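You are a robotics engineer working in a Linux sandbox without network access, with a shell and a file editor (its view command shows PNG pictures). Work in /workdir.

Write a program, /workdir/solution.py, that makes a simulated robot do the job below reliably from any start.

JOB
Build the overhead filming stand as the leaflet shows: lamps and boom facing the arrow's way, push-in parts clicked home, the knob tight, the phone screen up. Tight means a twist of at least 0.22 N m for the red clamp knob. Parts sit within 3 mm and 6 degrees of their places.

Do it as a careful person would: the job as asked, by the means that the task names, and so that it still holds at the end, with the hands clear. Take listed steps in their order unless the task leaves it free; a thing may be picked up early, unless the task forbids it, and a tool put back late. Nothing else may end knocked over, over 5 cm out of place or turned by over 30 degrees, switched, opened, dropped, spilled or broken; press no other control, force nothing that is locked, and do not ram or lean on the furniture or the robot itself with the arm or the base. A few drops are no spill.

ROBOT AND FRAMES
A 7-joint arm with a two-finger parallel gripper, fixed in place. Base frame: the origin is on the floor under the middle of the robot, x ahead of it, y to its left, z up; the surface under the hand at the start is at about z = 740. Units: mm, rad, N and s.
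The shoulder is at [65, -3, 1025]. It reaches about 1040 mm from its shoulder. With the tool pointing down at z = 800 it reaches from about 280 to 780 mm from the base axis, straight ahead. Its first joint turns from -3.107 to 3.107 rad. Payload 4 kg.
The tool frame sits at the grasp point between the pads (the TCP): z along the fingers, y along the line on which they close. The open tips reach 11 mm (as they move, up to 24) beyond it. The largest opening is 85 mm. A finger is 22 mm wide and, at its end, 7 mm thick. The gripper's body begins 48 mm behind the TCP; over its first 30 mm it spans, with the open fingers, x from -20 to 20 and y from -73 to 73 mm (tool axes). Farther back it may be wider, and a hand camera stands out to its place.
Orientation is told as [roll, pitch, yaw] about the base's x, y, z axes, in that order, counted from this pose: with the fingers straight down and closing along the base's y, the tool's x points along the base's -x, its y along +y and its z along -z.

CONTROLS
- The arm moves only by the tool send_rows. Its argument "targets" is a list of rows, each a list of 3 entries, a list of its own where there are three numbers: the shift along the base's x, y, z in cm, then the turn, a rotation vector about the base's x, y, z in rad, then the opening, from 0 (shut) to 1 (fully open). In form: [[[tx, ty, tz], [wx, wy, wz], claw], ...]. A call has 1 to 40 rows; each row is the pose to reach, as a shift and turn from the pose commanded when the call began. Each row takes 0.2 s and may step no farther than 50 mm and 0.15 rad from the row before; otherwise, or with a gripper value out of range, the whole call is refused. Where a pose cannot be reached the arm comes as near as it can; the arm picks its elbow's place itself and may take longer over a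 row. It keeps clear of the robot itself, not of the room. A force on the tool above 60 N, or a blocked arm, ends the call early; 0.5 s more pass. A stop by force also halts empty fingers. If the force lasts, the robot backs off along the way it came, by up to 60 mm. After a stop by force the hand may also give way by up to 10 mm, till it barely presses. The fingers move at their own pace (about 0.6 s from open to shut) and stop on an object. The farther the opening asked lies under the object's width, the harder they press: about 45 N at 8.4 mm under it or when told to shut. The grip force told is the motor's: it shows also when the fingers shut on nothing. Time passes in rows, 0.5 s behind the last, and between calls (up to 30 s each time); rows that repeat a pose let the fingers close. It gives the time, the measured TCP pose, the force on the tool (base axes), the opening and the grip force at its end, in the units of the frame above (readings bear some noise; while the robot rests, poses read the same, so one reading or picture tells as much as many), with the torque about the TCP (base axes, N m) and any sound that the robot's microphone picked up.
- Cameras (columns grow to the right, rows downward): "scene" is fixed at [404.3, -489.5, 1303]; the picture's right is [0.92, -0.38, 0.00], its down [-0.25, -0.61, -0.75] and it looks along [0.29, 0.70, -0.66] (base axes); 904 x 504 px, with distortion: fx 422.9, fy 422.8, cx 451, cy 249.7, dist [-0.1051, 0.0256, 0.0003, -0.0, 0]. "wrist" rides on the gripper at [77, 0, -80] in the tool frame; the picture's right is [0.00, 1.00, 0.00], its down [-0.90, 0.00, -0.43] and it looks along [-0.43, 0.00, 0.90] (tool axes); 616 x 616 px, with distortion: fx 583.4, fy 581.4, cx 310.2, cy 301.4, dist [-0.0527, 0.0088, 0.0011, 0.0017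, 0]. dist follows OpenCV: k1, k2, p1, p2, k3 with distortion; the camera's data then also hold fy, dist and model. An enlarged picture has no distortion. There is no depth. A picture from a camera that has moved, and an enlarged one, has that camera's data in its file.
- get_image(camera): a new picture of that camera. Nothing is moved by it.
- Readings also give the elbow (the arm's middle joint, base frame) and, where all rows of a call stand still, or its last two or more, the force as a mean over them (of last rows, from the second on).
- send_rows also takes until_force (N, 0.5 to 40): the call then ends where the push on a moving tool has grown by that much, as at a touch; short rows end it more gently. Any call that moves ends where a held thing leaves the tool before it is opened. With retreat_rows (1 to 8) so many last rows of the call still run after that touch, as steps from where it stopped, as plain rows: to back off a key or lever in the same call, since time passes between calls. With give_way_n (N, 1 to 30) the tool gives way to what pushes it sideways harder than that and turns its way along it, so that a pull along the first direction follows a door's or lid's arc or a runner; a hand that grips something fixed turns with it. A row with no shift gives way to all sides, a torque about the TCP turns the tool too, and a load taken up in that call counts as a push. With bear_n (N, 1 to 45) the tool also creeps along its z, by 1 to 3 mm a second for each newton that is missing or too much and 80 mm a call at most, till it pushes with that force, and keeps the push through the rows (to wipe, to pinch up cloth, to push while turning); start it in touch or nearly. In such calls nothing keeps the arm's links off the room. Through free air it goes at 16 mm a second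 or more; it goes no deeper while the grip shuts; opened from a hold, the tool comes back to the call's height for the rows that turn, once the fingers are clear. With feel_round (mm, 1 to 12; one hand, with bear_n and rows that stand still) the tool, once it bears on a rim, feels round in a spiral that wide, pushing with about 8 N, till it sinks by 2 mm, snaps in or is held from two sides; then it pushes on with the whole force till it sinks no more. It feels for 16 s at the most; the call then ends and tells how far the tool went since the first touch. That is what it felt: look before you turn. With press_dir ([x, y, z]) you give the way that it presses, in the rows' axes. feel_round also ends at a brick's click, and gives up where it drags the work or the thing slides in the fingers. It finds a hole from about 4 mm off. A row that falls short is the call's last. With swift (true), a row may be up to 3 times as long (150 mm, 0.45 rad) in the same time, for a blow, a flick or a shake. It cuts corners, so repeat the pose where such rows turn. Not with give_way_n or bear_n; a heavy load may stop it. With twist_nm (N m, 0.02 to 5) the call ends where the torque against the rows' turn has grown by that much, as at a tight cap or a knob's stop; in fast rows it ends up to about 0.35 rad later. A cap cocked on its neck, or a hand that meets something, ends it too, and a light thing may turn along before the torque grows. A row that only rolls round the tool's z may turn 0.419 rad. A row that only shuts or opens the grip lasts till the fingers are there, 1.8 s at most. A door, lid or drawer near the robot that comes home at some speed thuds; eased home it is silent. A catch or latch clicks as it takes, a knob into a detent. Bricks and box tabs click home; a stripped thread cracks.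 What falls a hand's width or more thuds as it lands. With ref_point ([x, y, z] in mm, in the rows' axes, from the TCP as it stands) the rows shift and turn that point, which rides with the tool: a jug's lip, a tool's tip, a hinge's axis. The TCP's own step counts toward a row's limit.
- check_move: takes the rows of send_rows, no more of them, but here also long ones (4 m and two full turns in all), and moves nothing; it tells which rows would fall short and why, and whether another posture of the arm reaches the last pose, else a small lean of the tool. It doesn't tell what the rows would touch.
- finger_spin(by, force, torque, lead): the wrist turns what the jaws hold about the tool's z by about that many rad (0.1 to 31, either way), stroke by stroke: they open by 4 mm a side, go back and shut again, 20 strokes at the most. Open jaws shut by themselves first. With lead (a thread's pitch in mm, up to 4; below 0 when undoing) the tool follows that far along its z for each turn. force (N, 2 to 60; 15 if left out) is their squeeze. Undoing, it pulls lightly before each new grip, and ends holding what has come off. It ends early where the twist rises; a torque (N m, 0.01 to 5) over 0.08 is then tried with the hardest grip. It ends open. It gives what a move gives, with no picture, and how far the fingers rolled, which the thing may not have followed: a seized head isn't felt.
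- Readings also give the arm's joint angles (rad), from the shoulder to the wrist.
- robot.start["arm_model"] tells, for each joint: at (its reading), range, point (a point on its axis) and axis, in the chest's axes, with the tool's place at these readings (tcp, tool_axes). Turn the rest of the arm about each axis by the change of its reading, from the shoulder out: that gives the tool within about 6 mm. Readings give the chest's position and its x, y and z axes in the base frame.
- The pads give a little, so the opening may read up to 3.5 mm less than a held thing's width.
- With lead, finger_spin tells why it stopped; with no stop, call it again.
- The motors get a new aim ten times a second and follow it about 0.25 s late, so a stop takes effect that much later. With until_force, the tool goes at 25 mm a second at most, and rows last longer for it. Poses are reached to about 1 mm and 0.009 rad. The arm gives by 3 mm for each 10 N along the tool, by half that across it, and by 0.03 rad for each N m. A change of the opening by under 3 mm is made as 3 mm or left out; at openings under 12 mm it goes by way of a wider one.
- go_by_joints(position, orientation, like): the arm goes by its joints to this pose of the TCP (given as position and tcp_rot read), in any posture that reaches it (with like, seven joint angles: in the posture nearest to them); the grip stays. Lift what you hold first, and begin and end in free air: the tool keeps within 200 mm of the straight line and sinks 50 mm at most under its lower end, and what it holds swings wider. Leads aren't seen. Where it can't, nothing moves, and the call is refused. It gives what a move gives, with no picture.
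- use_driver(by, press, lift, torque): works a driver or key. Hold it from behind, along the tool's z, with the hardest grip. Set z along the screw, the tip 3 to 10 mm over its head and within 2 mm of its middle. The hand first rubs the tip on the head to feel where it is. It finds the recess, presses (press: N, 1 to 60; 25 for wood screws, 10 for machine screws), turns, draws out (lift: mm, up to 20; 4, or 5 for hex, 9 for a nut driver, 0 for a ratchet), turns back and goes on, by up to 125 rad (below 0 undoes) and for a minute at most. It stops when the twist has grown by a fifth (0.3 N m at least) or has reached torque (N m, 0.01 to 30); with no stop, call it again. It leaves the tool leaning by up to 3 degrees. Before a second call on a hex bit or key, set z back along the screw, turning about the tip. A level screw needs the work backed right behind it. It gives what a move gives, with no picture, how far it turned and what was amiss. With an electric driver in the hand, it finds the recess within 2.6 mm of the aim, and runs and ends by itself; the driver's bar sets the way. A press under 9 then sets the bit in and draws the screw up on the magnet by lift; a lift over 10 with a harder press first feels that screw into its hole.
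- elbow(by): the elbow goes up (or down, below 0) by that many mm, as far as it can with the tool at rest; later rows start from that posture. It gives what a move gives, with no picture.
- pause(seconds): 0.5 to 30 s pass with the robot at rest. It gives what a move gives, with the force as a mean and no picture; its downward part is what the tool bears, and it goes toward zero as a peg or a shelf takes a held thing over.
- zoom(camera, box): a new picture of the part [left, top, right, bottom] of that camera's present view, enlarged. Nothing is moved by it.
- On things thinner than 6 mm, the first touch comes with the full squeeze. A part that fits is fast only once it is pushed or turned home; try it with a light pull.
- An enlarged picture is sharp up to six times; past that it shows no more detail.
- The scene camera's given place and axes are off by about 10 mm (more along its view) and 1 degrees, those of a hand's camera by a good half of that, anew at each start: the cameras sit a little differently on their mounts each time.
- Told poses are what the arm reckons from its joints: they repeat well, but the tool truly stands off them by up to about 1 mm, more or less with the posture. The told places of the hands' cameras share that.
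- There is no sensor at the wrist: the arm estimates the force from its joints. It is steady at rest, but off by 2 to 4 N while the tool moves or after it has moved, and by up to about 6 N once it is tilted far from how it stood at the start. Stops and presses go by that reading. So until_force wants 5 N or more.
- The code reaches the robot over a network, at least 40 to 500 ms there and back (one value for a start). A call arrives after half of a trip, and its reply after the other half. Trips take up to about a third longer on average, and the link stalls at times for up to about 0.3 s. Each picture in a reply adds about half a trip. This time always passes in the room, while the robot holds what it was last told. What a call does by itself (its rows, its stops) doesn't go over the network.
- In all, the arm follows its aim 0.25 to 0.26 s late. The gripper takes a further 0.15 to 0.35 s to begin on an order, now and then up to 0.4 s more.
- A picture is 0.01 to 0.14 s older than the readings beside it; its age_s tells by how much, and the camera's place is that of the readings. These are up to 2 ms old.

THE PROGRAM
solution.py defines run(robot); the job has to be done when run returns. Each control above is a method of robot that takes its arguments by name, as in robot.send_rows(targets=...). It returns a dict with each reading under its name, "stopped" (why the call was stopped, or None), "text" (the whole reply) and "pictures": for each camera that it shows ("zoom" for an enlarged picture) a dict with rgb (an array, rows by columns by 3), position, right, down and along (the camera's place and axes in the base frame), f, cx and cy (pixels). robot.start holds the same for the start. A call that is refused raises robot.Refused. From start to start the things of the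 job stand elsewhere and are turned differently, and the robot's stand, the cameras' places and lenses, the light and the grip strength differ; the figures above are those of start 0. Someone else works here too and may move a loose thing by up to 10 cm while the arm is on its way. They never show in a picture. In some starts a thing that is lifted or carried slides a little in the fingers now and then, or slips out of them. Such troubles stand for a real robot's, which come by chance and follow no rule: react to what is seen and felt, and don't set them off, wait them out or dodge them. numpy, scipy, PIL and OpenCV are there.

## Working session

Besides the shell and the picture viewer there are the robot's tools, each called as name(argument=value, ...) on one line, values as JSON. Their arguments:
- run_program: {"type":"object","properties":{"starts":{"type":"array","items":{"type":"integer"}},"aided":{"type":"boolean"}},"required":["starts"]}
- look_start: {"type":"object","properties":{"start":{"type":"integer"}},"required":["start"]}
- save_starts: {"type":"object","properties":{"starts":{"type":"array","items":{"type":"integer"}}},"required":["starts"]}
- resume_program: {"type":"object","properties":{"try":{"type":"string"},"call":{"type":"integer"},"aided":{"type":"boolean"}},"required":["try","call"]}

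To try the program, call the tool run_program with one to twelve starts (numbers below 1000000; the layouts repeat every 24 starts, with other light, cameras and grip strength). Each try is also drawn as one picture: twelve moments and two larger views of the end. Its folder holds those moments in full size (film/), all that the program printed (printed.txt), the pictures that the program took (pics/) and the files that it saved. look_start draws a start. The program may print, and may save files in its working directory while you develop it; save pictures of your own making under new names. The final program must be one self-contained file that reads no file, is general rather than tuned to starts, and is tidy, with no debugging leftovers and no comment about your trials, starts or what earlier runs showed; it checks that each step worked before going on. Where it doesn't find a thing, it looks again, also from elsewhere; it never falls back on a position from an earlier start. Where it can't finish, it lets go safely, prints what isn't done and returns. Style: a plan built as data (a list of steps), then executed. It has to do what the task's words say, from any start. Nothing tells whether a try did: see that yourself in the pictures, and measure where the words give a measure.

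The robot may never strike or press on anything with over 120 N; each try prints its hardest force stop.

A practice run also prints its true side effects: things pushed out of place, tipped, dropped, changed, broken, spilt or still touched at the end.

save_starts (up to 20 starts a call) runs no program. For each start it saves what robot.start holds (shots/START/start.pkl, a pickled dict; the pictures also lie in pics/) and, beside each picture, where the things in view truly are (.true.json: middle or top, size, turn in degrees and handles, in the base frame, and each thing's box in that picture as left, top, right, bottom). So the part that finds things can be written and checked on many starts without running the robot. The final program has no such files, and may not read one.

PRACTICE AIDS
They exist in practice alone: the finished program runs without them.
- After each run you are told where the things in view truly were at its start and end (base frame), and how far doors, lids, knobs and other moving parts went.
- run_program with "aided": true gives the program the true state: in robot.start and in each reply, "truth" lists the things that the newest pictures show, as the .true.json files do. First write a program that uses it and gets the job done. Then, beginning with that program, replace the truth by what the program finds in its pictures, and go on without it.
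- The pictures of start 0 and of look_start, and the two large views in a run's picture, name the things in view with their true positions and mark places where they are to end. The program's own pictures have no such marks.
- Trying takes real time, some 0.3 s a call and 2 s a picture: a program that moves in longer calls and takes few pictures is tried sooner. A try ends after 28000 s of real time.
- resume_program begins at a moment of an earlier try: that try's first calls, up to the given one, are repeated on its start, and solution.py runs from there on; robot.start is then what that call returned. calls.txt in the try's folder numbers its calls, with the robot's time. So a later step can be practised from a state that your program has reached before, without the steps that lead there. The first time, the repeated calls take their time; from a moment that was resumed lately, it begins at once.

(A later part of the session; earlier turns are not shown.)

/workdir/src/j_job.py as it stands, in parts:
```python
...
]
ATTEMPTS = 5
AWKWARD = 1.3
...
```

```bash
cd /workdir; sed -n 60,135p src/h_plan.py; cat src/c_models.py | sed -n 1,151p
```

```text
@dataclass
class Grasp:
    """The tool's pose in a part's frame, the opening to come with, and where the part is to go.

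    The pads may stand off the hold's faces by the angle skew, and their middle aside mm off the part's;
    held is the tool's pose in the part's frame once the fingers have drawn the part square.
    """
    hold: Hold
    grip: np.ndarray
    held: np.ndarray
    cost: float = 0.0
    opening: float = OPEN
    skew: float = 0.0
    aside: float = 0.0
    seat: np.ndarray = None

    @property
    def widest(self):
        return self.hold.width * np.cos(self.skew) + 22 * np.sin(self.skew)


def tilts_to_leave(part, grasp):
    """The tilts at which a grasp may put a part on the table.

    A tall part is stood up only if it stood before. One that lies the wrong way up may be left
    on an edge, leaning so far that it settles the right way up.
    """
    axis, angles = grasp.held[:3, 1], [0]
    if part.kind in TALL:
        angles = [PI / 2, -PI / 2] + [0] * bool(part.pose[2, 2] > 0.99 and not grasp.skew)
    elif part.kind == "weight":
        angles = [0, PI]
    elif grasp.hold.roll:
        axis, angles = np.array([1, 0, 0]), [0.75, -0.75]
    elif part.pose[2, 2] < 0.5:
        angles = [0, 1.17, -1.17]
    return [pose(turn=angle * axis) for angle in angles]


def backed(T, by):
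    return T @ pose((0, 0, -by))


def shortfall(value, wanted):
    """A cost that is 0 from the wanted value up, 1 at nothing, and without end below."""
    return np.inf if value < 0 else max(0.0, 1 - value / wanted) ** 2


class Planner:
    """Finds tool poses that the arm reaches and that keep the hand clear."""

    def __init__(self, arm, bench):
        self.arm, self.bench = arm, bench

    def strain(self, poses):
        """The cost of being near the end of the arm's reach or of the wrist's turn."""
        spare = min(self.arm.spare(T) for T in poses)
        return shortfall(spare + 2, 26) + 0.3 * shortfall(PI - abs(self.arm.roll(poses[0])), 0.3)

    def crowding(self, poses, gap, part):
        """The cost of the hand's nearness to things other than the part."""
        hand = hand_shape(round(gap))
        fixed = min(clearance(hand, T, self.bench.obstacles(part), 2) for T in poses)
        if fixed < 0.5:
            return np.inf
        return 2 * shortfall(min(clearance(hand, T, self.bench.delicate(part), 18) for T in poses) - 0.5, 17.5)

    def neat_grasps(self, part):
        """Grasps that hold a part squarely, as fitting it asks."""
        rise = part.pose[2, :3]
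        for hold in HOLDS[part.kind]:
            tilts = TILTS[(np.abs(TILTS) >= hold.tilts[0]) & (np.abs(TILTS) <= hold.tilts[1])]
            for yaw, tilt, up in itertools.product(hold.yaws, tilts, hold.rises):
                grip = hold.grip(yaw, tilt)
# ---------------------------------------------------------------- the kit

BOARD_THICKNESS, PIN, SLOT = 9.0, -66.3, 104.0


def block(a, b, levels, at=(0, 0), colour=None, holes=()):
    return Solid(rect(a, b), levels, at, colour, holes)


def socket(outer, inner, levels, at, colour):
    return Solid(outer, levels, at, colour, [Solid(inner, levels, at)])


def foot_shape():
    """Origin under the plate's middle, x along the arrow. The whole stand is told in this frame."""
    return Shape([
        Solid(rect(124, 124, 8), [0, 12], colour="blue"),
        socket(rect(34, 34), rect(20.3, 20.3), [12, 40], (8, 0), "blue"),
        socket(rect(20, 20), rect(10.3, 10.3), [12, 25], (44, 45), "blue"),
        socket(rect(20, 20), rect(10.3, 10.3), [12, 25], (44, -45), "blue"),
        socket(disc(20), disc(8.3), [12, 25], (-40, -43), "blue"),
        block(16, 8, [12, 12.3], (38, 0), "yellow"),
        Solid([[13, 0], [0, 11], [0, -11]], [12, 12.3], (46, 0), "yellow")])


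def board_shape():
    """The parts board with its holders, in the foot's frame."""
    brackets = [block(a, b, [0, 5], (sx * (70 - a / 2), sy * (70 - b / 2)), "dark")
                for sx in (1, -1) for sy in (1, -1) for a, b in ((30, 8), (8, 30))]
    return Shape([
        block(700, 260, [-BOARD_THICKNESS, 0], (38, 20), "wood"), *brackets,
        socket(rect(22, 22), rect(9, 9), [0, 12], (-127, 10), "dark"),
        socket(rect(40, 40), rect(21, 21), [0, 24], (-127, 95), "dark"),
        socket(rect(24, 24), rect(11, 11), [0, 12], (-197, 95), "dark"),
        socket(rect(24, 24), rect(11, 11), [0, 12], (-262, 95), "dark"),
        socket(rect(38, 60), rect(31, 15), [0, 13], (223, -20), "dark"),
        block(40, 96, [0, 9], (328, -20), "dark")], 5.0)


def microphone_shape():
    return Shape([
        Solid(disc(8, 16), [0, 12]),
        Solid(disc(15), [12, 55], colour="steel"),
        Solid(disc(24), [(55, 3.5), 61, 78, (81.5, 2.8), (84, 8)], colour="dark")], 1.5)


def lamp_shape():
    """The light faces along x."""
    head = [(64, 2.5), (64.7, 0.7), 66.5, 89.5, (91.3, 0.7), (92, 2.5)]
    return Shape([
        block(10, 10, [0, 12]),
        Solid(disc(16), [12, 64], colour="dark"),
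        Solid(rect(22, 36, 2.6), head, colour="white"),
        block(0.4, 30, [67, 89], (11.2, 0), "yellow")], 1.5)


def column_shape():
    return Shape([
        block(20, 20, [(0, 0.8), 0.8, 133], colour="steel"),
        block(34, 34, [133, 141], colour="dark"),
        block(20, 20, [141, 156.5, (159, 1.6)], colour="steel"),
        Solid(disc(7.6, 16), [159, 166, (167.5, 1.2)])], 1.5)


def boom_shape():
    """Origin under the square hole; the slot lies along x, the pin behind."""
    holes = [block(20.3, 20.3, [0, 20]), block(30.3, 14.3, [0, 20], (SLOT, 0))]
    return Shape([
        Solid(rect(223, 32, 6), [0, 20], (23.5, 0), "brown", holes),
        Solid(disc(8, 16), [20, 51, (54, 1.5)], (PIN, 0))])


def knob_shape():
    star = disc(42, 24)
    star[1::2] *= 39 / 42
    teeth = [Solid(star[[k - 1, k, k + 1]], [3, 14], colour="red") for k in range(0, 24, 2)]
    bore = [Solid(disc(8.5), [0, 14])]
    return Shape([Solid(star[1::2], [3, 14], colour="red", holes=bore), *teeth,
                  Solid(disc(34), [0, 3], colour="red", holes=bore)], 1.5)


def weight_shape():
    return Shape([socket(disc(38), disc(9), [0, 14], (0, 0), "grey")], 1.5)


def cradle_shape():
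    solids = [block(30, 14, [0, 12]), block(40, 56, [12, 17], colour="yellow")]
    for sy in (1, -1):
        window = block(20, 17, [12, 17], (0, sy * 50))
        solids.append(block(67, 38.5, [12, 17], (0, sy * 47.25), "yellow", [window]))
        for sx in (1, -1):
            solids.append(block(2, 30.5, [17, 23.5], (sx * 32.5, sy * 51.25)))
            solids.append(block(17, 2, [17, 23.5], (sx * 21.5, sy * 65.5)))
    return Shape(solids)


def phone_shape():
    """The speaker's slit lies along y."""
    return Shape([
        Solid(rect(58, 124, 7.5), [0, 8], colour="red"),
        Solid(rect(53.5, 119.5, 5), [8, 8.2], colour="glass"),
        block(14, 1.6, [8.2, 8.4], (0, 56))])


FOOT, BOARD = foot_shape(), board_shape()
TABLE = Shape([block(1800, 840, [-40, -BOARD_THICKNESS], (38, 0)), block(700, 260, [-40, 0], (38, 20))], 60.0)
LEAFLET = Shape([block(420, 305, [-3, 0], (0, 152.5))], 6.0)
LEAFLET_PLACE = pose((38, 197, -7), (PI / 3, 0, 0))
EASEL = Shape([block(420, 192, [-BOARD_THICKNESS, -6], (38, 293))], 8.0)
UNDER_LEAFLET = Solid([[0, -3], [94, -167], [305, -3]], [-210, 210])  # in the order y, z, x of the leaflet
WALL = Shape([block(1800, 40, [-40, 900], (38, 450))], 60.0)
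SHAPES = {"foot": FOOT, "microphone": microphone_shape(), "lamp": lamp_shape(), "column": column_shape(),
          "boom": boom_shape(), "knob": knob_shape(), "weight": weight_shape(),
          "cradle": cradle_shape(), "phone": phone_shape()}


# ---------------------------------------------------------------- the hand

OPEN = 85.0
WRIST = 310.0
CAMERA_PITCH = 0.4448
CAMERA = pose((77, 0, -80.9), (0, -CAMERA_PITCH, 0)) @ spin(PI / 2)
DOWN = pose(turn=(0, PI, 0))


def tip_reach(gap):
    """How far the finger tips stand out beyond the TCP at an opening."""
    return 11 + np.sqrt(57.1 ** 2 - (37.6 - (OPEN - gap) / 2) ** 2) - 43


@cache
def finger_shape(gap):
    """The fingers at an opening in whole mm, in the tool's frame."""
    tip, half = tip_reach(gap), gap / 2
    solids = []
    for side in (1, -1):
        solids += [block(22, 7.5, [tip - 38, tip], (0, side * (half + 3.75))),
                   block(22, 15, [tip - 42, tip - 22], (0, side * (half + 8))),
                   block(40, 31, [tip - 62, tip - 38], (0, side * (half + 16)))]
    return Shape(solids, 4.0)


@cache
def hand_shape(gap):
    """The fingers with their linkage, the gripper's body, the cameras and the wrist."""
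    return Shape([
        *finger_shape(gap).solids, block(40, 2 * max(64, gap / 2 + 31), [-98, -48]),
        Solid(disc(84, 12), [-150, -66]), Solid(disc(100, 12), [-WRIST - 45, -140]),
        block(170, 46, [-125, -68], (17, 0)), block(45, 96, [-185, -130], (60, 0))], 7.0)
```

```bash
cd /workdir; cat dev/build.py; sed -i 's/^ATTEMPTS = 5/ATTEMPTS = 8/' src/j_job.py; python3 dev/build.py final; wc solution.py; grep -n -E "note|_tb|open\(|pickle|imwrite|print\(" solution.py; python3 -m pyflakes solution.py 2>&1 | head; python3 -m pycodestyle --max-line-length=140 solution.py 2>&1 | head; awk '{ if (length($0)>130) c++ } END {print c}' solution.py
```

```text
"""build.py [resume state file] -> debug solution.py ; build.py final -> clean solution.py"""
import glob,sys,re
s=''.join(open(f).read().rstrip()+'\n\n\n' for f in sorted(glob.glob('/workdir/src/*.py')))
s=re.sub(r'\n{4,}','\n\n\n',s)
if sys.argv[1:]==['final']:
    s=re.sub(r'^ *note\(.*\)\n','',s,flags=re.M)
else:
    s+=f'RESUME = {(sys.argv[1:] or [''])[0].strip('-')!r}\nUPTO = {(sys.argv[2:] or [99])[0]}\n'+open('/workdir/dev/x_note.py').read()
open('/workdir/solution.py','w').write(s.rstrip()+'\n')
compile(s,'solution.py','exec')
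  2118  12842 101714 solution.py
2084:            print(f"trouble: {trouble}")
2117:        print(f"trouble: {trouble}")
2118:    print("not done: " + ", ".join(step.name for step in left) if left else "the stand is built")
python3.13: No module named pyflakes
python3.13: No module named pycodestyle
2
```

```bash
cd /workdir; cat src/b_solids.py src/d_view.py
```

```text
# ---------------------------------------------------------------- solids

def rect(a, b, radius=0.0):
    corners = np.array([[1, 1], [-1, 1], [-1, -1], [1, -1]]) * [a / 2 - radius, b / 2 - radius]
    if not radius:
        return corners
    arcs = [(k + np.linspace(0, 1, 5)) * PI / 2 for k in range(4)]
    return np.vstack([c + radius * np.c_[np.cos(t), np.sin(t)] for c, t in zip(corners, arcs)])


def disc(diameter, sides=32):
    t = np.arange(sides) * 2 * PI / sides
    return diameter / 2 * np.c_[np.cos(t), np.sin(t)]


class Solid:
    """An outline drawn up through levels (z, or z and an inset), less its holes."""

    def __init__(self, outline, levels, at=(0, 0), colour=None, holes=()):
        outline = np.array(outline, float)
        half = np.abs(outline).max(0)
        levels = [level if isinstance(level, tuple) else (level, 0) for level in levels]
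        rings = np.array([np.c_[outline * (1 - inset / half) + at, np.full(len(outline), z)]
                          for z, inset in levels])
        ahead = np.roll(rings, -1, axis=1)
        sides = unit(np.cross(ahead[:-1] - rings[:-1], rings[1:] - rings[:-1]))
        caps = np.tile(UP, (1, len(outline), 1))
        normals = np.concatenate([-caps, sides, caps])
        level_edges = rings, ahead, normals[:-1], normals[1:]
        rising_edges = rings[:-1], rings[1:], np.roll(sides, 1, axis=1), sides
        self.edges = [np.vstack([a.reshape(-1, 3), b.reshape(-1, 3)])
                      for a, b in zip(level_edges, rising_edges)]
        self.corners = rings.reshape(-1, 3)
        self.normals = np.vstack([sides.reshape(-1, 3), -UP, UP])
        self.offsets = (self.corners @ self.normals.T).max(0)
        self.low, self.high = self.corners.min(0), self.corners.max(0)
        self.colour, self.holes = colour, holes

    def depth(self, points):
        """How far points lie inside the material (below 0: outside)."""
        depth = (self.offsets - points @ self.normals.T).min(-1)
        for hole in self.holes:
            depth = np.minimum(depth, (points @ hole.normals[:-2].T - hole.offsets[:-2]).max(-1))
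        return depth

    def span(self, eye, points):
        """Where each line of sight enters and leaves the hull, in shares of its length."""
        rate = (points - eye) @ self.normals.T
        rate[np.abs(rate) < 1e-9] = 1e-9
        share = (self.offsets - self.normals @ eye) / rate
        return (np.where(rate < 0, share, 0).max(1).clip(0, 1),
                np.where(rate > 0, share, 1).min(1).clip(0, 1))

    def blocks(self, eye, points):
        """The share of each line of sight that runs through material."""
        enter, leave = self.span(eye, points)
        share = np.maximum(leave - enter, 0)
        for hole in self.holes:
            a, b = hole.span(eye, points)
            share -= np.maximum(np.minimum(b, leave) - np.maximum(a, enter), 0)
        return share

    def surface(self, step):
        """Points on the hull, about one step apart, with their normals."""
        middle, half = self.corners.mean(0), (self.high - self.low) / 2
        ticks = [(np.arange(n) + 0.5) / n * 2 - 1 for n in np.ceil(2 * half / step).astype(int)]
        rays = [np.array(list(itertools.product(*(ticks[:k] + [[-1, 1]] + ticks[k + 1:])))) * half
                for k in range(3)]
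        rays = np.vstack(rays) + self.low + half - middle
        reach = (rays @ self.normals.T) / (self.offsets - self.normals @ middle)
        return middle + rays / reach.max(1)[:, None], self.normals[reach.argmax(1)]


class Shape:
    """A rigid thing made of solids, with samples of its edges and of its coloured faces."""

    def __init__(self, solids, step=2.0):
        self.solids, self.step = solids, step
        self.corners = np.vstack([s.corners for s in solids])
        self.low, self.high = self.corners.min(0), self.corners.max(0)
        self.middle = (self.low + self.high) / 2
        self.radius = length(self.high - self.low) / 2
        self.balls = np.array([[*(s.low + s.high) / 2, length(s.high - s.low) / 2] for s in solids])
        self.sample_edges(step)
        self.sample_faces(2 * step)

    def holds(self, points):
        return np.any([s.depth(points) > 0 for s in self.solids], axis=0)

    def sample_edges(self, step):
        every = [s for solid in self.solids for s in (solid, *solid.holes)]
        a, b, left, right = (np.vstack(c) for c in zip(*(s.edges for s in every)))
        size = np.linalg.norm(b - a, axis=1)
        count = np.ceil(size / step).astype(int)
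        edge = np.repeat(np.arange(len(a)), count)
        share = np.concatenate([(np.arange(n) + 0.5) / n for n in count])
        points = a[edge] + (b - a)[edge] * share[:, None]
        along, left, right = unit(b - a)[edge], left[edge], right[edge]
        sharp = (left * right).sum(1) < 0.8
        across = np.cross(along, left)
        around = sum(self.holds(points + 0.1 * (np.cos(t) * left + np.sin(t) * across)).astype(int)
                     for t in (np.arange(12) + 0.5) * PI / 6)
        real = (around > 0) & (around < 12) & ((around != 6) | ~sharp)
        self.points, self.along, self.sharp = points[real], along[real], sharp[real]
        self.left, self.right, self.size = left[real], right[real], (size / count)[edge][real]

    def sample_faces(self, step):
        found = [s.surface(step) for s in self.solids]
        points, normals = (np.vstack(c) for c in zip(*found))
        colours = np.repeat([s.colour or "" for s in self.solids], [len(p) for p, _ in found])
        bare = self.holds(points - 0.05 * normals) & ~self.holds(points + 0.05 * normals)
        self.skin, self.skin_normals, self.skin_colours = points[bare], normals[bare], colours[bare]

    def hides(self, eye, points):
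        """Which points the shape hides from the eye, all in the shape's own frame."""
        hidden = np.zeros(len(points), bool)
        far = np.linalg.norm(points - eye, axis=1)
        balls = self.balls[:, :3] - eye
        ahead = (balls @ (points - eye).T / far).clip(0, far)
        passing = (balls ** 2).sum(1)[:, None] - 2 * ahead * (balls @ (points - eye).T / far) + ahead ** 2
        passing = passing < self.balls[:, 3:] ** 2
        for k in np.flatnonzero(passing.any(1)):
            near = passing[k] & ~hidden
            if near.any():
                hidden[near] = self.solids[k].blocks(eye, points[near]) * far[near] > 0.05
        return hidden

    def outline(self, eye):
        """The edge samples that show from the eye: sharp edges and the rims of round faces."""
        sight = eye - self.points
        rim = ((sight * self.left).sum(1) > 0) != ((sight * self.right).sum(1) > 0)
        index = np.flatnonzero(self.sharp | rim)
        return index[~self.hides(eye, self.points[index])]




def distances(points, shape, most):
    """About how far points, in a shape's frame, are from it, up to most (below 0: inside)."""
    far = np.full(len(points), float(most))
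    for box in (shape, *shape.solids):
        near = ((points > box.low - most) & (points < box.high + most)).all(1)
        if box is shape and not near.any():
            break
        if box is not shape and near.any():
            far[near] = np.minimum(far[near], -box.depth(points[near]))
    return far


def clearance(shape, T, others, most=25.0):
    """About the least distance from the shape to the other things, up to most (below 0: overlap)."""
    least = most
    for other, U in others:
        if length(apply(T, shape.middle) - apply(U, other.middle)) < shape.radius + other.radius + most:
            least = min(least, distances(apply(inverse(U) @ T, shape.points), other, most).min(),
                        distances(apply(inverse(T) @ U, other.points), shape, most).min())
    return least
# ---------------------------------------------------------------- pictures

def camera_pose(picture):
    T = np.eye(4)
    axes = np.array([picture["right"], picture["down"], picture["along"]], float).T
    T[:3, :3] = Rotation.from_matrix(axes).as_matrix()
    T[:3, 3] = picture["position"]
    return T


class View:
    """A picture without distortion, and the pose of the camera that took it."""

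    def __init__(self, picture, mount=None, hand=()):
        self.K = np.array([[picture["f"], 0, picture["cx"]],
                           [0, picture.get("fy", picture["f"]), picture["cy"]], [0, 0, 1.0]])
        self.rgb = np.ascontiguousarray(picture["rgb"], np.uint8)
        if "dist" in picture:
            self.rgb = cv2.undistort(self.rgb, self.K, np.array(picture["dist"], float))
        self.told = camera_pose(picture)
        self.mount = np.eye(4) if mount is None else mount
        self.hand = list(hand)
        self.tones = {}

    @property
    def pose(self):
        return self.told @ self.mount

    def project(self, points):
        """Pixels and depths of points."""
        local = apply(inverse(self.pose), points)
        depth = np.maximum(local[..., 2], 1e-3)
        return local[..., :2] / depth[..., None] * self.K.diagonal()[:2] + self.K[:2, 2], depth

    def covers(self, points, border=4):
        pixels, depth = self.project(points)
        size = np.array(self.rgb.shape[1::-1])
        return (depth > 20) & (pixels > border).all(-1) & (pixels < size - 1 - border).all(-1)

    def shows(self, points, others):
        """Which points are in the picture and not behind the hand or the other things."""
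        seen = self.covers(points)
        for shape, T in [*self.hand, *others]:
            if seen.any():
                back = inverse(T)
                seen[seen] = ~shape.hides(apply(back, self.pose[:3, 3]), apply(back, points[seen]))
        return seen

    def tone(self, blur):
        """The picture on a log scale, on which edges count alike in light and in shade."""
        if blur not in self.tones:
            self.tones = {blur: np.log(cv2.GaussianBlur(self.rgb.astype(np.float32), (0, 0), blur) + 25)}
        return self.tones[blur]


def lookup(image, pixels):
    pixels = np.ascontiguousarray(pixels, np.float32)
    return cv2.remap(image, pixels, None, cv2.INTER_LINEAR, borderMode=cv2.BORDER_REPLICATE)


# ---------------------------------------------------------------- fitting shapes to edges

FAINT_EDGE = 0.012
ANY = (-9, 9)
COLOURS = {  # ranges of red over green, green over blue, and green, on the log scale
    "red": ((0.3, 9), (-9, 0.25), ANY), "yellow": ((-0.1, 0.4), (0.3, 9), ANY),
    "brown": ((0.15, 0.5), (0.05, 0.5), ANY), "grey": ((-0.2, 0.22), (-9, 0.3), ANY),
    "white": ((-0.2, 0.22), (-9, 0.25), (4.5, 9)), "dark": (ANY, ANY, (0, 4.8)),
    "glass": ((-0.2, 0.2), ANY, ANY)}


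def find_edges(view, points, along, reach):
    """Searches across each projected edge, up to reach mm, for the picture's edge.

    Gives the normals of the planes of sight, the offsets in mm and the edges' clearness.
    """
    pixels, depth = view.project(points)
    tangent = unit(view.project(points + 0.1 * along)[0] - pixels)
    across = np.c_[-tangent[:, 1], tangent[:, 0]]
    scale = view.K[0, 0] / depth
    span = max(2.5, reach * float(np.median(scale)))
    stride = max(1.0, span / 14)
    steps = np.arange(-int(span / stride) - 2, int(span / stride) + 3) * stride
    image = view.tone(0.8 if stride < 1.5 else 1.6)
    line = pixels[:, None] + steps[:, None] * across[:, None]
    before, middle, after = (lookup(image, line + k * 1.5 * tangent[:, None]) for k in (-1, 0, 1))
    profile = (before + middle + after) / 3
    slope = np.linalg.norm(profile[:, 2:] - profile[:, :-2], axis=2) / 2
    aslant = np.linalg.norm(after - before, axis=2)[:, 2:-2] / 3 * stride
    a, b, c = slope[:, :-2], slope[:, 1:-1], slope[:, 2:]
    peak = (b >= a) & (b > c) & (aslant < 0.45 * b + 0.003)
    clear = peak * b ** 2 / (b ** 2 + (2 * FAINT_EDGE) ** 2) * (b > 0.7 * FAINT_EDGE)
    merit = clear * (b / b.max(1, keepdims=True).clip(1e-6)) ** 0.25 * np.exp(-(steps[2:-2] / span) ** 2)
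    rows, best = np.arange(len(points)), merit.argmax(1)
    a, b, c = a[rows, best], b[rows, best], c[rows, best]
    between = ((a - c) / np.minimum(2 * (a - 2 * b + c), -1e-9)).clip(-0.5, 0.5)
    offset = (steps[2:-2][best] + between * stride) / scale
    slant = ((pixels - view.K[:2, 2]) / view.K.diagonal()[:2] * across).sum(1)
    return np.c_[across, -slant] @ view.pose[:3, :3].T, offset, clear[rows, best]


def visible_edges(shape, T, view, others, most=500):
    """Points, directions and lengths, in the shape's frame, of its edges that a view shows."""
    eye = apply(inverse(T), view.pose[:3, 3])
    index = shape.outline(eye)
    index = index[view.shows(apply(T, shape.points[index]), others)]
    skip = len(index) // most + 1
    index = index[::skip]
    points, along = shape.points[index], shape.along[index]
    size = shape.size[index] * skip * np.linalg.norm(np.cross(along, unit(points - eye)), axis=1)
    return points, along, size


def edge_terms(view, T, edges, reach):
    """One view's part in a least-squares step: points, normals, offsets and weights."""
    points, along, size = edges
    points = apply(T, points)
    normals, offset, clear = find_edges(view, points, along @ T[:3, :3].T, reach)
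    pixel = float(np.median(view.project(points)[1])) / view.K[0, 0]
    noise = max(0.35 * reach, 0.6 * pixel)
    return points, normals, offset, size * clear / (noise ** 2 + offset ** 2) / 8


def slopes(points, normals, about):
    return np.c_[normals, np.cross(points - about, normals)]


def nudged(T, step, about):
    return shifted(turned(T, step[3:], about), step[:3])


def fit(shape, T, views, others=(), reaches=(5, 3, 2, 1.2, 0.7, 0.4), slack=None):
    """The pose near T that lays the shape's edges on those in the views.

    slack tells how far T may be off: along and about the three axes of a frame.
    """
    axes, spread = slack or (np.eye(3), (30, 30, 30, 0.7, 0.7, 0.7))
    scaled = np.kron(np.eye(2), axes) / spread
    prior = scaled @ scaled.T
    first = T
    for reach in reaches:
        sights = [(view, visible_edges(shape, T, view, others)) for view in views]
        for _ in range(3):
            about = apply(T, shape.middle)
            moved = np.r_[about - apply(first, shape.middle), turn_between(first, T)]
            A, b = prior.copy(), -prior @ moved
            for view, edges in sights:
                if len(edges[0]) > 5:
                    points, normals, offset, weight = edge_terms(view, T, edges, reach)
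                    J = slopes(points, normals, about)
                    A += J.T @ (J * weight[:, None])
                    b += J.T @ (offset * weight)
            T = nudged(T, np.linalg.solve(A, b), about)
    return T


def agreement(shape, T, views, others=(), tolerance=0.5):
    """The share of the shape's visible edges that the views bear out, and their length in mm."""
    good = total = 0.0
    for view in views:
        points, along, size = visible_edges(shape, T, view, others)
        if len(points) > 5:
            points = apply(T, points)
            _, offset, clear = find_edges(view, points, along @ T[:3, :3].T, 2 * tolerance)
            pixel = view.project(points)[1] / view.K[0, 0]
            good += (size * clear * np.exp(-offset ** 2 / (tolerance ** 2 + pixel ** 2))).sum()
            total += size.sum()
    return good / max(total, 1e-6), total


def colouring(shape, T, views, others=(), colours=tuple(COLOURS)):
    """How much of the shape's faces the views show in their colours, and how much they show in all."""
    good = total = 1e-6
    for view in views:
        eye, points = apply(inverse(T), view.pose[:3, 3]), shape.skin + 0.1 * shape.skin_normals
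        facing = (unit(eye - points) * shape.skin_normals).sum(1)
        index = np.flatnonzero((facing > 0.15) & np.isin(shape.skin_colours, colours))
        index = index[~shape.hides(eye, points[index]) & view.shows(apply(T, points[index]), others)]
        if len(index):
            red, green, blue = lookup(view.tone(0.8), view.project(apply(T, points[index]))[0][None])[0].T
            tone = np.c_[red - green, green - blue, green]
            low, high = np.array([COLOURS[c] for c in shape.skin_colours[index]]).transpose(2, 0, 1)
            good += facing[index] @ ((tone > low) & (tone < high)).all(1)
            total += facing[index].sum()
    return good, total


def calibrate(shape, T, views, mount, others=(), reaches=(12, 9, 7, 5, 4, 3, 2, 1.5)):
    """Fits the shape's pose together with the camera's error on its mount (changed in place)."""
    prior = np.diag(1 / np.array([50, 50, 50, 0.5, 0.5, 0.5, 6, 6, 6, 0.02, 0.02, 0.02]) ** 2)
    for reach in reaches:
        sights = [(view, visible_edges(shape, T, view, others, 900)) for view in views]
        for _ in range(3):
            about = apply(T, shape.middle)
            A = prior.copy()
            b = -prior @ np.r_[np.zeros(6), mount[:3, 3], turn_between(np.eye(4), mount)]
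            for view, edges in sights:
                if len(edges[0]) > 5:
                    points, normals, offset, weight = edge_terms(view, T, edges, reach)
                    local = apply(inverse(view.pose), points), normals @ view.pose[:3, :3]
                    J = np.c_[slopes(points, normals, about), -slopes(*local, 0)]
                    weight *= 30 / max(weight.sum(), 30)
                    A += J.T @ (J * weight[:, None])
                    b += J.T @ (offset * weight)
            step = np.linalg.solve(A, b)
            T = nudged(T, step[:6], about)
            mount[:] = mount @ pose(step[6:9], step[9:])
    return T


def guess_mount(poses, views, mount):
    """One pose and the camera's error on its mount (changed in place) from the poses fitted in single views."""
    sightings = [inverse(view.pose) @ T for T, view in zip(poses, views)]

    def errors(x):
        T = poses[0] @ pose(x[:3], x[3:6])
        offs = [inverse(T) @ view.told @ pose(x[6:9], x[9:]) @ seen for view, seen in zip(views, sightings)]
        return np.concatenate([x[6:9] / 10, x[9:] / 0.02,
                               *(np.r_[D[:3, 3], 100 * turn_between(np.eye(4), D)] for D in offs)])

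    x = least_squares(errors, np.zeros(12), loss="soft_l1").x
    mount[:] = pose(x[6:9], x[9:])
    return poses[0] @ pose(x[:3], x[3:6])
```

```bash
cd /workdir; cat src/e_search.py src/e_search2.py src/g_bench.py src/i_scout.py
```

```text
# ---------------------------------------------------------------- finding the foot

TABLE_HEIGHT = 740.0
WARMTH = {"wood": 0.45, "blue": -0.5, "yellow": 1.3, "dark": 0.0}


def spot_foot(view, middle, radius, cell, yaws, extent):
    """The foot's rough pose and its merit, by matching warm and cold colours on the table's plane.

    extent is the half size of the piece of board round the foot that is matched.
    """
    height = TABLE_HEIGHT + BOARD_THICKNESS
    ticks = np.arange(-radius - extent, radius + extent, cell)
    ground = np.stack([*np.meshgrid(ticks, ticks), np.zeros((len(ticks),) * 2)], -1) + [*middle[:2], height + 8]
    tone = view.tone(1.6)
    warmth = lookup(tone[..., 0] - tone[..., 2], view.project(ground)[0]).clip(-0.8, 1.2)
    seen = view.covers(ground)
    if not seen.any():
        return np.eye(4), 0.0
    warmth[~seen] = np.median(warmth[seen])
    side = int(extent / cell)
    best = np.eye(4), 0.0
    for yaw in yaws:
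        pattern = np.zeros((2 * side + 1,) * 2, np.float32)
        for solid in (*BOARD.solids, *FOOT.solids):
            hull = cv2.convexHull(np.int32(16 * (apply(spin(yaw), solid.corners)[:, :2] / cell + side)))
            cv2.fillConvexPoly(pattern, hull, WARMTH[solid.colour], shift=4)
        pattern -= cv2.blur(pattern, (side // 2 * 2 + 1,) * 2)
        merit = cv2.matchTemplate(warmth, pattern - pattern.mean(), cv2.TM_CCORR) / (pattern ** 2).sum()
        row, column = np.unravel_index(merit.argmax(), merit.shape)
        if merit[row, column] > best[1]:
            best = pose([*ground[row + side, column + side, :2], height], (0, 0, yaw)), float(merit[row, column])
    return best


def fit_foot(view, guess, radius):
    """The foot's pose in one view and its agreement, from a rough guess."""
    yaws = heading(guess[:3, 0]) + np.radians(np.arange(-9, 10, 3))
    rough = spot_foot(view, guess[:3, 3], radius, 1.5, yaws, 90)[0]
    fits = [fit(FOOT, shifted(rough, (rough[:3, 3] - view.pose[:3, 3]) * farther), [view],
                reaches=(8, 6, 4, 3, 2, 1.2, 0.7)) for farther in (0, 0.025, -0.025)]
    return max(((T, agreement(FOOT, T, [view])[0]) for T in fits), key=second)




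# ---------------------------------------------------------------- finding the parts

FOLDS = {"microphone": 0, "lamp": 1, "column": 4, "boom": 1, "knob": 0, "weight": 0, "cradle": 2, "phone": 1}
DIRECTIONS = 8
TILE = 96.0


def sphere(count):
    z, t = 1 - (2 * np.arange(count) + 1) / count, np.arange(count) * PI * (3 - 5 ** 0.5)
    return np.c_[np.sqrt(1 - z ** 2) * np.cos(t), np.sqrt(1 - z ** 2) * np.sin(t), z]


SIGHTS = sphere(160)


@cache
def sketches(kind, count=48):
    """Evenly spread points, with their directions, on a part's outline as seen from each of SIGHTS."""
    shape, found = SHAPES[kind], []
    for sight in SIGHTS:
        index = shape.outline(shape.middle + 450 * sight)
        run = np.cumsum(shape.size[index] * np.linalg.norm(np.cross(shape.along[index], sight), axis=1))
        index = index[np.searchsorted(run, (np.arange(count) + 0.5) / count * run[-1])]
        found.append([shape.points[index] - shape.middle, shape.along[index]])
    return np.float32(found)


def turns_at_rest(kind, tilts, grain):
    """Rotations of a part at the given tilts, so close together that its rim moves by about grain."""
    shape, folds = SHAPES[kind], FOLDS[kind]
    girth = np.linalg.norm(shape.corners[:, :2] - shape.middle[:2], axis=1).max()
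    turns = []
    for tilt in tilts:
        flat = abs(np.sin(tilt)) < 0.01
        yaws = 1 if flat else int(np.ceil(2 * PI * shape.radius * abs(np.sin(tilt)) / grain))
        rolls = int(np.ceil(2 * PI * girth / grain / folds)) if folds else 1
        rolls = 4 // folds if folds and abs(np.cos(tilt)) < 0.01 else rolls
        turns += [spin(2 * PI * i / yaws) @ pose(turn=(0, tilt, 0)) @ spin(2 * PI * k / rolls / max(folds, 1))
                  for i in range(yaws) for k in range(rolls)]
    return np.array(turns)[:, :3, :3]


def edge_maps(view, known, blur):
    """How much each pixel speaks for an edge in each direction, leaving out those of known things."""
    tone = view.tone(0.8)
    dx, dy = (cv2.Sobel(tone, cv2.CV_32F, k, 1 - k, scale=1 / 8) for k in (1, 0))
    xx, yy, xy = (cv2.blur((a * b).sum(2), (3, 3)) for a, b in ((dx, dx), (dy, dy), (dx, dy)))
    strength = np.hypot(xx - yy, 2 * xy)
    clear, angle = strength / (strength + (4 * FAINT_EDGE) ** 2), np.arctan2(2 * xy, xx - yy)
    unknown = np.ones(clear.shape, np.uint8)
    for shape, T in known:
        points, along, size = visible_edges(shape, T, view, (), 9000)
        ends = [view.project(apply(T, points + k * along * shape.step / 2))[0] for k in (-1, 1)]
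        cv2.polylines(unknown, list(np.int32(np.stack(ends, 1).round())), False, 0, 5)
    free = np.ones(clear.shape, np.uint8)
    for shape, T in view.hand:
        for solid in shape.solids:
            corners = view.project(apply(T, solid.corners))[0].clip(-9000, 9000)
            cv2.fillConvexPoly(free, cv2.convexHull(np.int32(corners)), 0)
    free = cv2.erode(free, np.ones((9, 9)))
    maps = []
    for k in range(DIRECTIONS):
        response = clear * unknown * free * np.cos(angle - 2 * PI * k / DIRECTIONS).clip(0) ** 2
        response = cv2.GaussianBlur(cv2.dilate(response, np.ones((blur, blur))), (0, 0), blur / 3)
        response = (response - 0.6 * cv2.blur(response, (41, 41)) - 0.15) * free
        maps.append(np.pad(response, ((1, 1), (0, 0))))
    return np.float32(np.vstack(maps))


def votes(kind, turns, lifts, places, view, maps):
    """One view's votes for a part's middle at each lift over each place, with the matching turn."""
    sight = unit(view.pose[:3, 3] - places.mean(0) - lifts[:, None] * UP)
    nearest = (np.einsum("rji,rj->ri", turns, sight) @ SIGHTS.T).argmax(1)
    points, along = np.einsum("rij,rkmj->krmi", turns, sketches(kind)[nearest])
    points = (points + lifts[:, None, None] * UP).reshape(-1, 3)
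    ends = [view.project(places.mean(0) + points + k * along.reshape(-1, 3))[0] for k in (0, 1)]
    right, down = (ends[1] - ends[0]).T
    direction = np.round(np.arctan2(right, -down) / PI * DIRECTIONS) % DIRECTIONS
    lens = view.K @ view.pose[:3, :3].T
    a, b = np.float32(points @ lens.T).T[:, :, None], np.float32((places - view.pose[:3, 3]) @ lens.T).T
    depth, rows = np.maximum(a[2] + b[2], 1), view.rgb.shape[0]
    u, v = (a[0] + b[0]) / depth, ((a[1] + b[1]) / depth).clip(-1, rows)
    v += np.float32(1 + direction * (rows + 2))[:, None]
    return cv2.remap(maps, u, v, cv2.INTER_NEAREST).reshape(len(turns), -1, len(places)).mean(1)


def guesses(kind, tilts, tiles, views, maps, ground, cell):
    """Rough poses of a part at rest on the tiles, the best first."""
    shape = SHAPES[kind]
    turns = turns_at_rest(kind, tilts, 1.5 * cell)
    lifts = -((shape.corners - shape.middle) @ turns[:, 2].T).min(0)
    ticks = np.arange(cell / 2, TILE, cell) - TILE / 2
    grid = np.array([(x, y, 0) for x in ticks for y in ticks])
    found = []
    for tile in tiles:
        places = tile + grid
        places[:, 2] = ground(places)
        watching = [(view, m) for view, m in zip(views, maps) if view.covers(places[::7] + 30 * UP).any()]
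        for first in range(0, len(turns), 100):
            some = slice(first, first + 100)
            total = sum((votes(kind, turns[some], lifts[some], places, view, m) for view, m in watching),
                        np.zeros((len(turns[some]), len(places))))
            for index in np.argsort(-total, axis=None)[:30]:
                r, p = np.unravel_index(index, total.shape)
                T = pose(places[p] + lifts[some][r] * UP)
                T[:3, :3] = turns[some][r]
                found.append((total[r, p], T @ pose(-shape.middle)))
    return [T for _, T in sorted(found, key=lambda guess: -guess[0])]
# ---------------------------------------------------------------- what is on the bench

KIT = ("cradle", "boom", "phone", "knob", "weight", "weight", "lamp", "lamp", "column", "microphone")
RESTS = ([0], [PI / 2, PI], np.radians([12, 24, 36, 48, 60, 72, 81, 99]))
LEAST_MERIT, GOOD_MERIT = 0.42, 0.5
COARSE, FINE = (5, 3, 2, 1.2, 0.8), (2, 1.2, 0.7, 0.4, 0.25)


@dataclass(eq=False)
class Part:
    kind: str
    pose: np.ndarray = None
    fitted: bool = False

    @property
    def shape(self):
        return SHAPES[self.kind]

    @property
    def middle(self):
        return apply(self.pose, self.shape.middle)


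def merit(shape, T, views, others):
    """How well the views bear out a pose: above LEAST_MERIT the thing is there."""
    shares, seen = np.array([agreement(shape, T, [view], others) for view in views] or [(0, 0)]).T
    coloured, shown = colouring(shape, T, views, others)
    enough = np.sort(seen)[-2:].mean() / (3 * shape.radius)
    return shares @ seen / max(seen.sum(), 1e-6) * min(1.0, enough) * min(1.0, coloured / shown / 0.7)


def level(T):
    """The rotation vector that stands the nearest of a pose's axes upright."""
    axis = T[:3, np.abs(T[2, :3]).argmax()]
    return swing(axis * np.sign(axis[2]), UP)


def plain(kind, T):
    """Of the poses in which a round part looks the same, the one that has its y level and a weight's z up."""
    if kind not in ("microphone", "weight"):
        return T
    if kind == "weight" and T[2, 2] < 0:
        T = turned(T, PI * T[:3, 0], apply(T, SHAPES[kind].middle))
    return T @ spin(heading(T[2, :2]))


class Bench:
    """The foot, the leaflet and the parts, as last seen."""

    def __init__(self, foot):
        self.board = foot
        self.leaflet = foot @ LEAFLET_PLACE
        self.foot = Part("foot", foot, True)
        self.parts = [self.foot, *(Part(kind) for kind in KIT)]

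    def loose(self, kind=None):
        """The parts that are still to be fitted and whose places are known."""
        return [part for part in self.parts if part.pose is not None and not part.fitted and kind in (None, part.kind)]

    def missing(self):
        return [part for part in self.parts if part.pose is None]

    def others(self, *but):
        return [(part.shape, part.pose) for part in self.parts if part.pose is not None and part not in but]

    def things(self, *but):
        return [(BOARD, self.board), (LEAFLET, self.leaflet), *self.others(*but)]

    def obstacles(self, *but):
        easel = self.leaflet @ inverse(LEAFLET_PLACE)
        return [*self.things(*but), (TABLE, self.board), (WALL, self.board), (EASEL, easel)]

    def delicate(self, *but):
        """The things that a touch could knock over or push away."""
        return [(LEAFLET, self.leaflet), *((part.shape, part.pose) for part in self.loose() if part not in but)]

    def over(self, points, shape, margin=0):
        local = apply(inverse(self.board), points)[:, :2]
        return ((local > shape.low[:2] - margin) & (local < shape.high[:2] + margin)).all(1)

    def ground(self, points):
        """The height of the table, the board, a holder or the foot's plate under points."""
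        local = apply(inverse(self.board), points)
        height = np.full(len(local), -BOARD_THICKNESS)
        for solid in (*BOARD.solids, FOOT.solids[0]):
            local[:, 2] = solid.high[2] - 0.1
            height = np.where(solid.depth(local) > 0, np.maximum(height, solid.high[2]), height)
        return self.board[2, 3] + height

    def grounded(self, shape, T):
        """A pose raised or lowered until the shape touches the ground."""
        skin = apply(T, shape.skin)
        return shifted(T, np.quantile(self.ground(skin) - skin[:, 2], 0.99) * UP)

    def fit_leaflet(self, views):
        """Finds the leaflet, which stands somewhere behind the board."""
        slack = np.eye(3), (30, 30, 0.1, 0.0005, 0.0005, 0.1)
        fits = [fit(LEAFLET, self.board @ pose((x, y, 0)) @ LEAFLET_PLACE, views, (), (25, 18, 12, 8, 5, 3, 2, 1), slack)
                for x in range(-200, 201, 25) for y in (-15, 15)]
        self.leaflet = max(fits, key=lambda T: agreement(LEAFLET, T, views, tolerance=1.5)[0])

    def refit(self, part, guess, views, reaches, slack=None):
        """A part's pose near a guess, and its merit."""
        shape, others = part.shape, self.things(part)
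        views = [view for view in views if view.covers(apply(guess, shape.points[::10])).any()]
        T = fit(shape, guess, views, others, reaches, slack)
        return T, merit(shape, T, views, others)

    def yellowness(self, part, T, views):
        """Above 0 if the views show yellow where a pose has the lamp's face, below 0 if they show none."""
        yellow, shown = colouring(part.shape, T, views, self.things(part), ["yellow"])
        return 2 * yellow - shown

    def at_rest(self, part, guess, views, reaches=COARSE, slack=None):
        """Like refit, for a part that lies somewhere. Fronts and the knob's top are easily mistaken."""
        T, worth = self.refit(part, guess, views, reaches, slack)
        if part.kind in ("lamp", "phone"):
            T, worth = max((T, worth), self.refit(part, T @ spin(PI), views, reaches[-1:], slack),
                           key=lambda found: found[1] + self.yellowness(part, found[0], views))
        if part.kind == "knob" and T[2, 2] < 0:
            over = self.refit(part, turned(T, PI * T[:3, 0], apply(T, (0, 0, 8.5))), views, reaches, slack)
            T, worth = max((T, 0.9 * worth), over, key=second)
        return plain(part.kind, T), worth * self.possible(part, T, 7)

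    def settle(self, part, guess, views):
        """Like at_rest, but also tries the poses round about, as parallel edges can catch a fit."""
        shape = part.shape
        best = self.at_rest(part, guess, views)
        hops = np.diag([3, 3, 7, 0.2, 0.2, 0.2]) * np.r_[np.ones(3), np.full(3, min(1, 30 / shape.radius))]
        for hop in (*hops, *-hops):
            T = nudged(best[0], hop, apply(best[0], shape.middle))
            best = max(best, self.at_rest(part, T, views, (3, 1.5, 0.8)), key=second)
        T = turned(best[0], level(best[0]), apply(best[0], shape.middle))
        flat = max((self.at_rest(part, U, views, COARSE, (np.eye(3), (30, 30, 1, 0.001, 0.001, 0.7)))
                    for U in (T, self.grounded(shape, T))), key=second)
        return flat if flat[1] > 0.95 * best[1] else best

    def review(self, views):
        """Forgets the places of loose parts that the views should show well and do not."""
        for part in self.loose():
            close = [view for view in views if length(part.middle - view.pose[:3, 3]) < 540]
            if agreement(part.shape, part.pose, close, self.things(part))[1] > 6 * part.shape.radius:
                if self.refit(part, part.pose, close, (3, 1.5, 0.8))[1] < 0.6 * LEAST_MERIT:
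                    part.pose = None

    def tiles(self, views):
        """The middles of the squares of table that at least two of the views show."""
        ticks = np.arange(-1100, 1100, TILE)
        tiles = np.array([(x, y, self.board[2, 3]) for x in ticks for y in ticks])
        return tiles[(sum(view.covers(tiles, -60) for view in views) >= 2) & self.over(tiles, TABLE, TILE / 2)]

    def search(self, views, rests=RESTS, least=LEAST_MERIT, perches=None):
        """Looks in the views for the parts whose places are not known: upright first, then lying, then leaning.

        They are sought on the table, or else round the given perches and at their heights.
        """
        tiles, ground = (perches, lambda places: places[:, 2]) if perches else (self.tiles(views), self.ground)
        doubtful = []
        for tilts in rests:
            maps, cell = [], 4 if len(tilts) < 3 else 6
            for part in self.missing():
                maps = maps or [edge_maps(view, self.things(), cell + 1) for view in views]
                rough = guesses(part.kind, tilts, tiles, views, maps, ground, cell)
                T, worth = self.best_fit(part, rough, views, 10 * len(tilts))
                note("found", part.kind, len(tilts), worth, T is not None and apply(T, part.shape.middle))
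                part.pose = T if worth > GOOD_MERIT else None
                doubtful.append((worth, part, T))
        for worth, part, T in sorted(doubtful, key=lambda found: -found[0]):
            if worth > least and part.pose is None and self.possible(part, T, 7):
                part.pose = T

    def best_fit(self, part, rough, views, tries):
        """The best of the first few distinct guesses once they are fitted, and its merit."""
        shape, fits = part.shape, []
        ends = np.array([[0, 0, 0], [0, 0, shape.high[2]], [shape.high[0] * (part.kind == "boom"), 0, 0]])
        marks = np.array([apply(T, ends).ravel() for T in rough])
        left = np.ones(len(rough), bool)
        for _ in range(20 * tries):
            if len(fits) == tries or not left.any() or any(worth > 0.6 for _, worth in fits[:-2]):
                break
            first = left.argmax()
            possible = self.possible(part, rough[first], 11)
            left &= np.abs(marks - marks[first]).max(1) > (12 if possible else 5)
            if possible:
                fits.append(self.at_rest(part, rough[first], views))
        T, worth = max(fits, key=second, default=(None, 0))
        return self.settle(part, T, views) if worth > 0.6 * LEAST_MERIT else (T, worth)

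    def possible(self, part, T, slack):
        """Whether a part could rest at a pose: borne under its middle, not inside another thing nor behind the leaflet."""
        points, middle = apply(T, part.shape.skin), apply(T, part.shape.middle)
        if any(length(middle - apply(U, shape.middle)) < 12 for shape, U in self.others(part)):
            return False
        if (UNDER_LEAFLET.depth(apply(inverse(self.leaflet), points)[:, [1, 2, 0]]) > 0).mean() > 0.4:
            return False
        far = np.min([distances(apply(inverse(U), points), shape, slack) for shape, U in self.obstacles(part)], 0)
        touching = np.float32(points[far < slack, :2])
        return (len(touching) > 2 and far.min() > -slack
                and cv2.pointPolygonTest(cv2.convexHull(touching), tuple(middle[:2]), True) > -12)


# ---------------------------------------------------------------- looking

FOOT_VIEWS = [(0.6, 0.85), (1.6, 0.05), (PI, 0.15), (-1.6, 0.75), (-0.5, 0.4)]
SURVEY = [(330, 90, -0.6, 0.5), (170, 110, -0.5, 0.4), (10, 110, -0.3, 0.4), (-150, 110, -0.9, 0.45),
          (-300, 110, -0.2, 0.5), (-330, -120, -0.3, 0.3), (-150, -150, -0.9, 0.3), (40, -150, -0.4, 0.15),
          (260, -120, -0.9, 0.4)]
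WIDE_SURVEY = [(480, 0, -0.3, 0.5), (360, 280, -0.3, 0.7), (100, 200, -1.2, 0.6), (0, 220, 0.9, 0.7),
               (-100, 220, -0.3, 0.7), (-280, 300, -0.3, 0.7), (-450, 250, -0.3, 0.6), (-520, 0, -0.3, 0.5)]
NEAR_SURVEY = [(-450, -300, -0.3, 0.3), (-280, -300, -1.2, 0.2), (-100, -290, -1.4, 0.1), (100, -290, 1.4, 0.1),
               (280, -300, 1.2, 0.2), (450, -300, -0.3, 0.3)]
KIT_SHAPE = Shape(FOOT.solids + BOARD.solids, 3.0)
ALL_YAWS = np.radians(np.arange(0, 360, 3))


def visit(arm, goal):
    """Moves high above the table, before anything is known of what stands on it."""
    return any(arm.follow(between(arm.aim, goal, arm.turns_to(between(arm.aim, goal)))) for _ in range(2))


def foot_guesses(arm):
    """Rough poses of the foot: from the fixed camera, then from the wrist camera all round the robot."""
    yield spot_foot(View(arm.robot.start["pictures"]["scene"]), (0, 0), 800, 6.0, ALL_YAWS, 420)[0]
    found = []
    for bearing in np.radians(np.arange(120, -121, -30)):
        target = apply(spin(bearing), (560, 0, TABLE_HEIGHT))
        visit(arm, viewing(target, 480, bearing - 0.3, 0.5))
        found.append(spot_foot(arm.look(), target, 200, 4.0, ALL_YAWS, 110))
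    yield from (T for T, _ in sorted(found, key=second, reverse=True)[:3])


def find_foot(arm):
    """The foot's pose and close views of it, which also tell how the wrist camera sits on its mount."""
    arm.unwind()
    visit(arm, shifted(arm.aim, max(0, 1040 - arm.aim[2, 3]) * UP))
    for foot in foot_guesses(arm):
        out = heading(foot[:3, 3])
        visit(arm, viewing(apply(foot, (0, 0, 20)), 420, out + 0.6, 0.55))
        foot, share = fit_foot(arm.look(), foot, 90)
        if share > 0.35:
            views = []
            for aside, slant in FOOT_VIEWS:
                visit(arm, viewing(apply(foot, (0, 0, 20)), 370 if slant < 0.6 else 430, out + aside, slant))
                views.append(arm.look(apply(foot, FOOT.corners), 15))
            return guess_mount([fit_foot(view, foot, 40)[0] for view in views], views, arm.mount), views
    raise Trouble("the foot was not found")


class Scout:
    """Keeps the bench's model up to date by looking."""

    def __init__(self, arm):
        foot, close = find_foot(arm)
        self.arm, self.bench = arm, Bench(foot)
        self.planner = Planner(arm, self.bench)
        views = self.tour(SURVEY)
        self.bench.board = self.bench.foot.pose = calibrate(KIT_SHAPE, foot, close + views, arm.mount)
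        self.bench.fit_leaflet(views)
        self.survey(views)

    def glance(self, target, distance, aside, slant, part=None):
        self.planner.head_for(self.planner.vantage(target, distance, aside, slant, part))
        return self.arm.look()

    def tour(self, stops):
        return [self.glance(apply(self.bench.board, (x, y, 20)), 450, aside, slant) for x, y, aside, slant in stops]

    def survey(self, views):
        """Searches views of the board for the missing parts, then the table behind it and in front of it."""
        self.bench.search(views, RESTS[:1], GOOD_MERIT)
        for stops in (WIDE_SURVEY, NEAR_SURVEY):
            if self.bench.missing():
                self.bench.search(views + self.tour(stops))
        note("survey", self.bench)

    def seek(self, place=None, perches=None):
        """Looks for the missing parts round a place, then on the stand's perches, then everywhere."""
        bench, views = self.bench, []
        if place is not None:
            x, y, _ = apply(inverse(bench.board), place)
            views = self.tour([(x + dx, min(y + dy, 220), aside, 0.5) for dx, dy, aside in
                               ((60, 40, -1.2), (-60, 40, -0.3), (-60, -60, -1.0), (60, -60, 0.5))])
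            bench.review(views)
            bench.search(views, RESTS[:2], GOOD_MERIT)
            note("seek", bench)
        if bench.missing() and perches:
            above = [self.glance(np.mean(perches, 0), 380, aside, 0.55) for aside in (-1.4, -0.4, 0.6)]
            bench.search(above, RESTS, GOOD_MERIT, perches)
            note("perch", bench)
        if bench.missing():
            views += self.tour(SURVEY)
            bench.review(views)
            self.survey(views)

    def locate(self, part):
        """Fits a loose part anew from two sides and tells if it is there; seeks it or its neighbours if they are gone."""
        place = part.middle
        views = [self.glance(place, 380, aside, 0.6, part) for aside in (-1.4, -0.25)]
        T, worth = self.bench.settle(part, part.pose, views)
        note("locate", part, T, worth, views)
        part.pose = T if worth > LEAST_MERIT else None
        lost = len(self.bench.missing()) - (part.pose is None)
        self.bench.review(views)
        if len(self.bench.missing()) > lost:
            self.seek(place)
        return part.pose is T

    def inspect(self, part, seat):
        """Fits a part near a seat from two sides, and with it the stand; gives its pose, or None if it is not there."""
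        bench, slack = self.bench, (np.eye(3), (2, 2, 3, 0.03, 0.03, 0.1))
        yaws = (0, PI / 18, -PI / 18) if part.kind == "knob" else (0,)
        for sides, slant in (((-1.4, -0.25), 0.8), ((-0.8, 0.6), 0.6)):
            views = [self.glance(apply(seat, part.shape.middle), 300, aside, slant, part) for aside in sides]
            T, worth = max((bench.refit(part, seat @ pose((0, 0, up), (0, 0, yaw)), views, (3, *FINE), slack)
                            for up in (0, 4) for yaw in yaws), key=second)
            note("inspect", part, T, worth, views)
            if worth > LEAST_MERIT:
                break
        if part.kind == "lamp":
            T = max(T, T @ spin(PI), key=lambda U: bench.yellowness(part, U, views))
        for other in bench.parts:
            if other.fitted and other is not part and other.kind in ("boom", "cradle"):
                U, good = bench.refit(other, other.pose, views, (3, *FINE), (np.eye(3), (1.5, 1.5, 0.7, 0.02, 0.02, 0.02)))
                note("stand", other, U, good, views)
                other.pose = U if good > LEAST_MERIT else other.pose
        return T if worth > LEAST_MERIT else None
```

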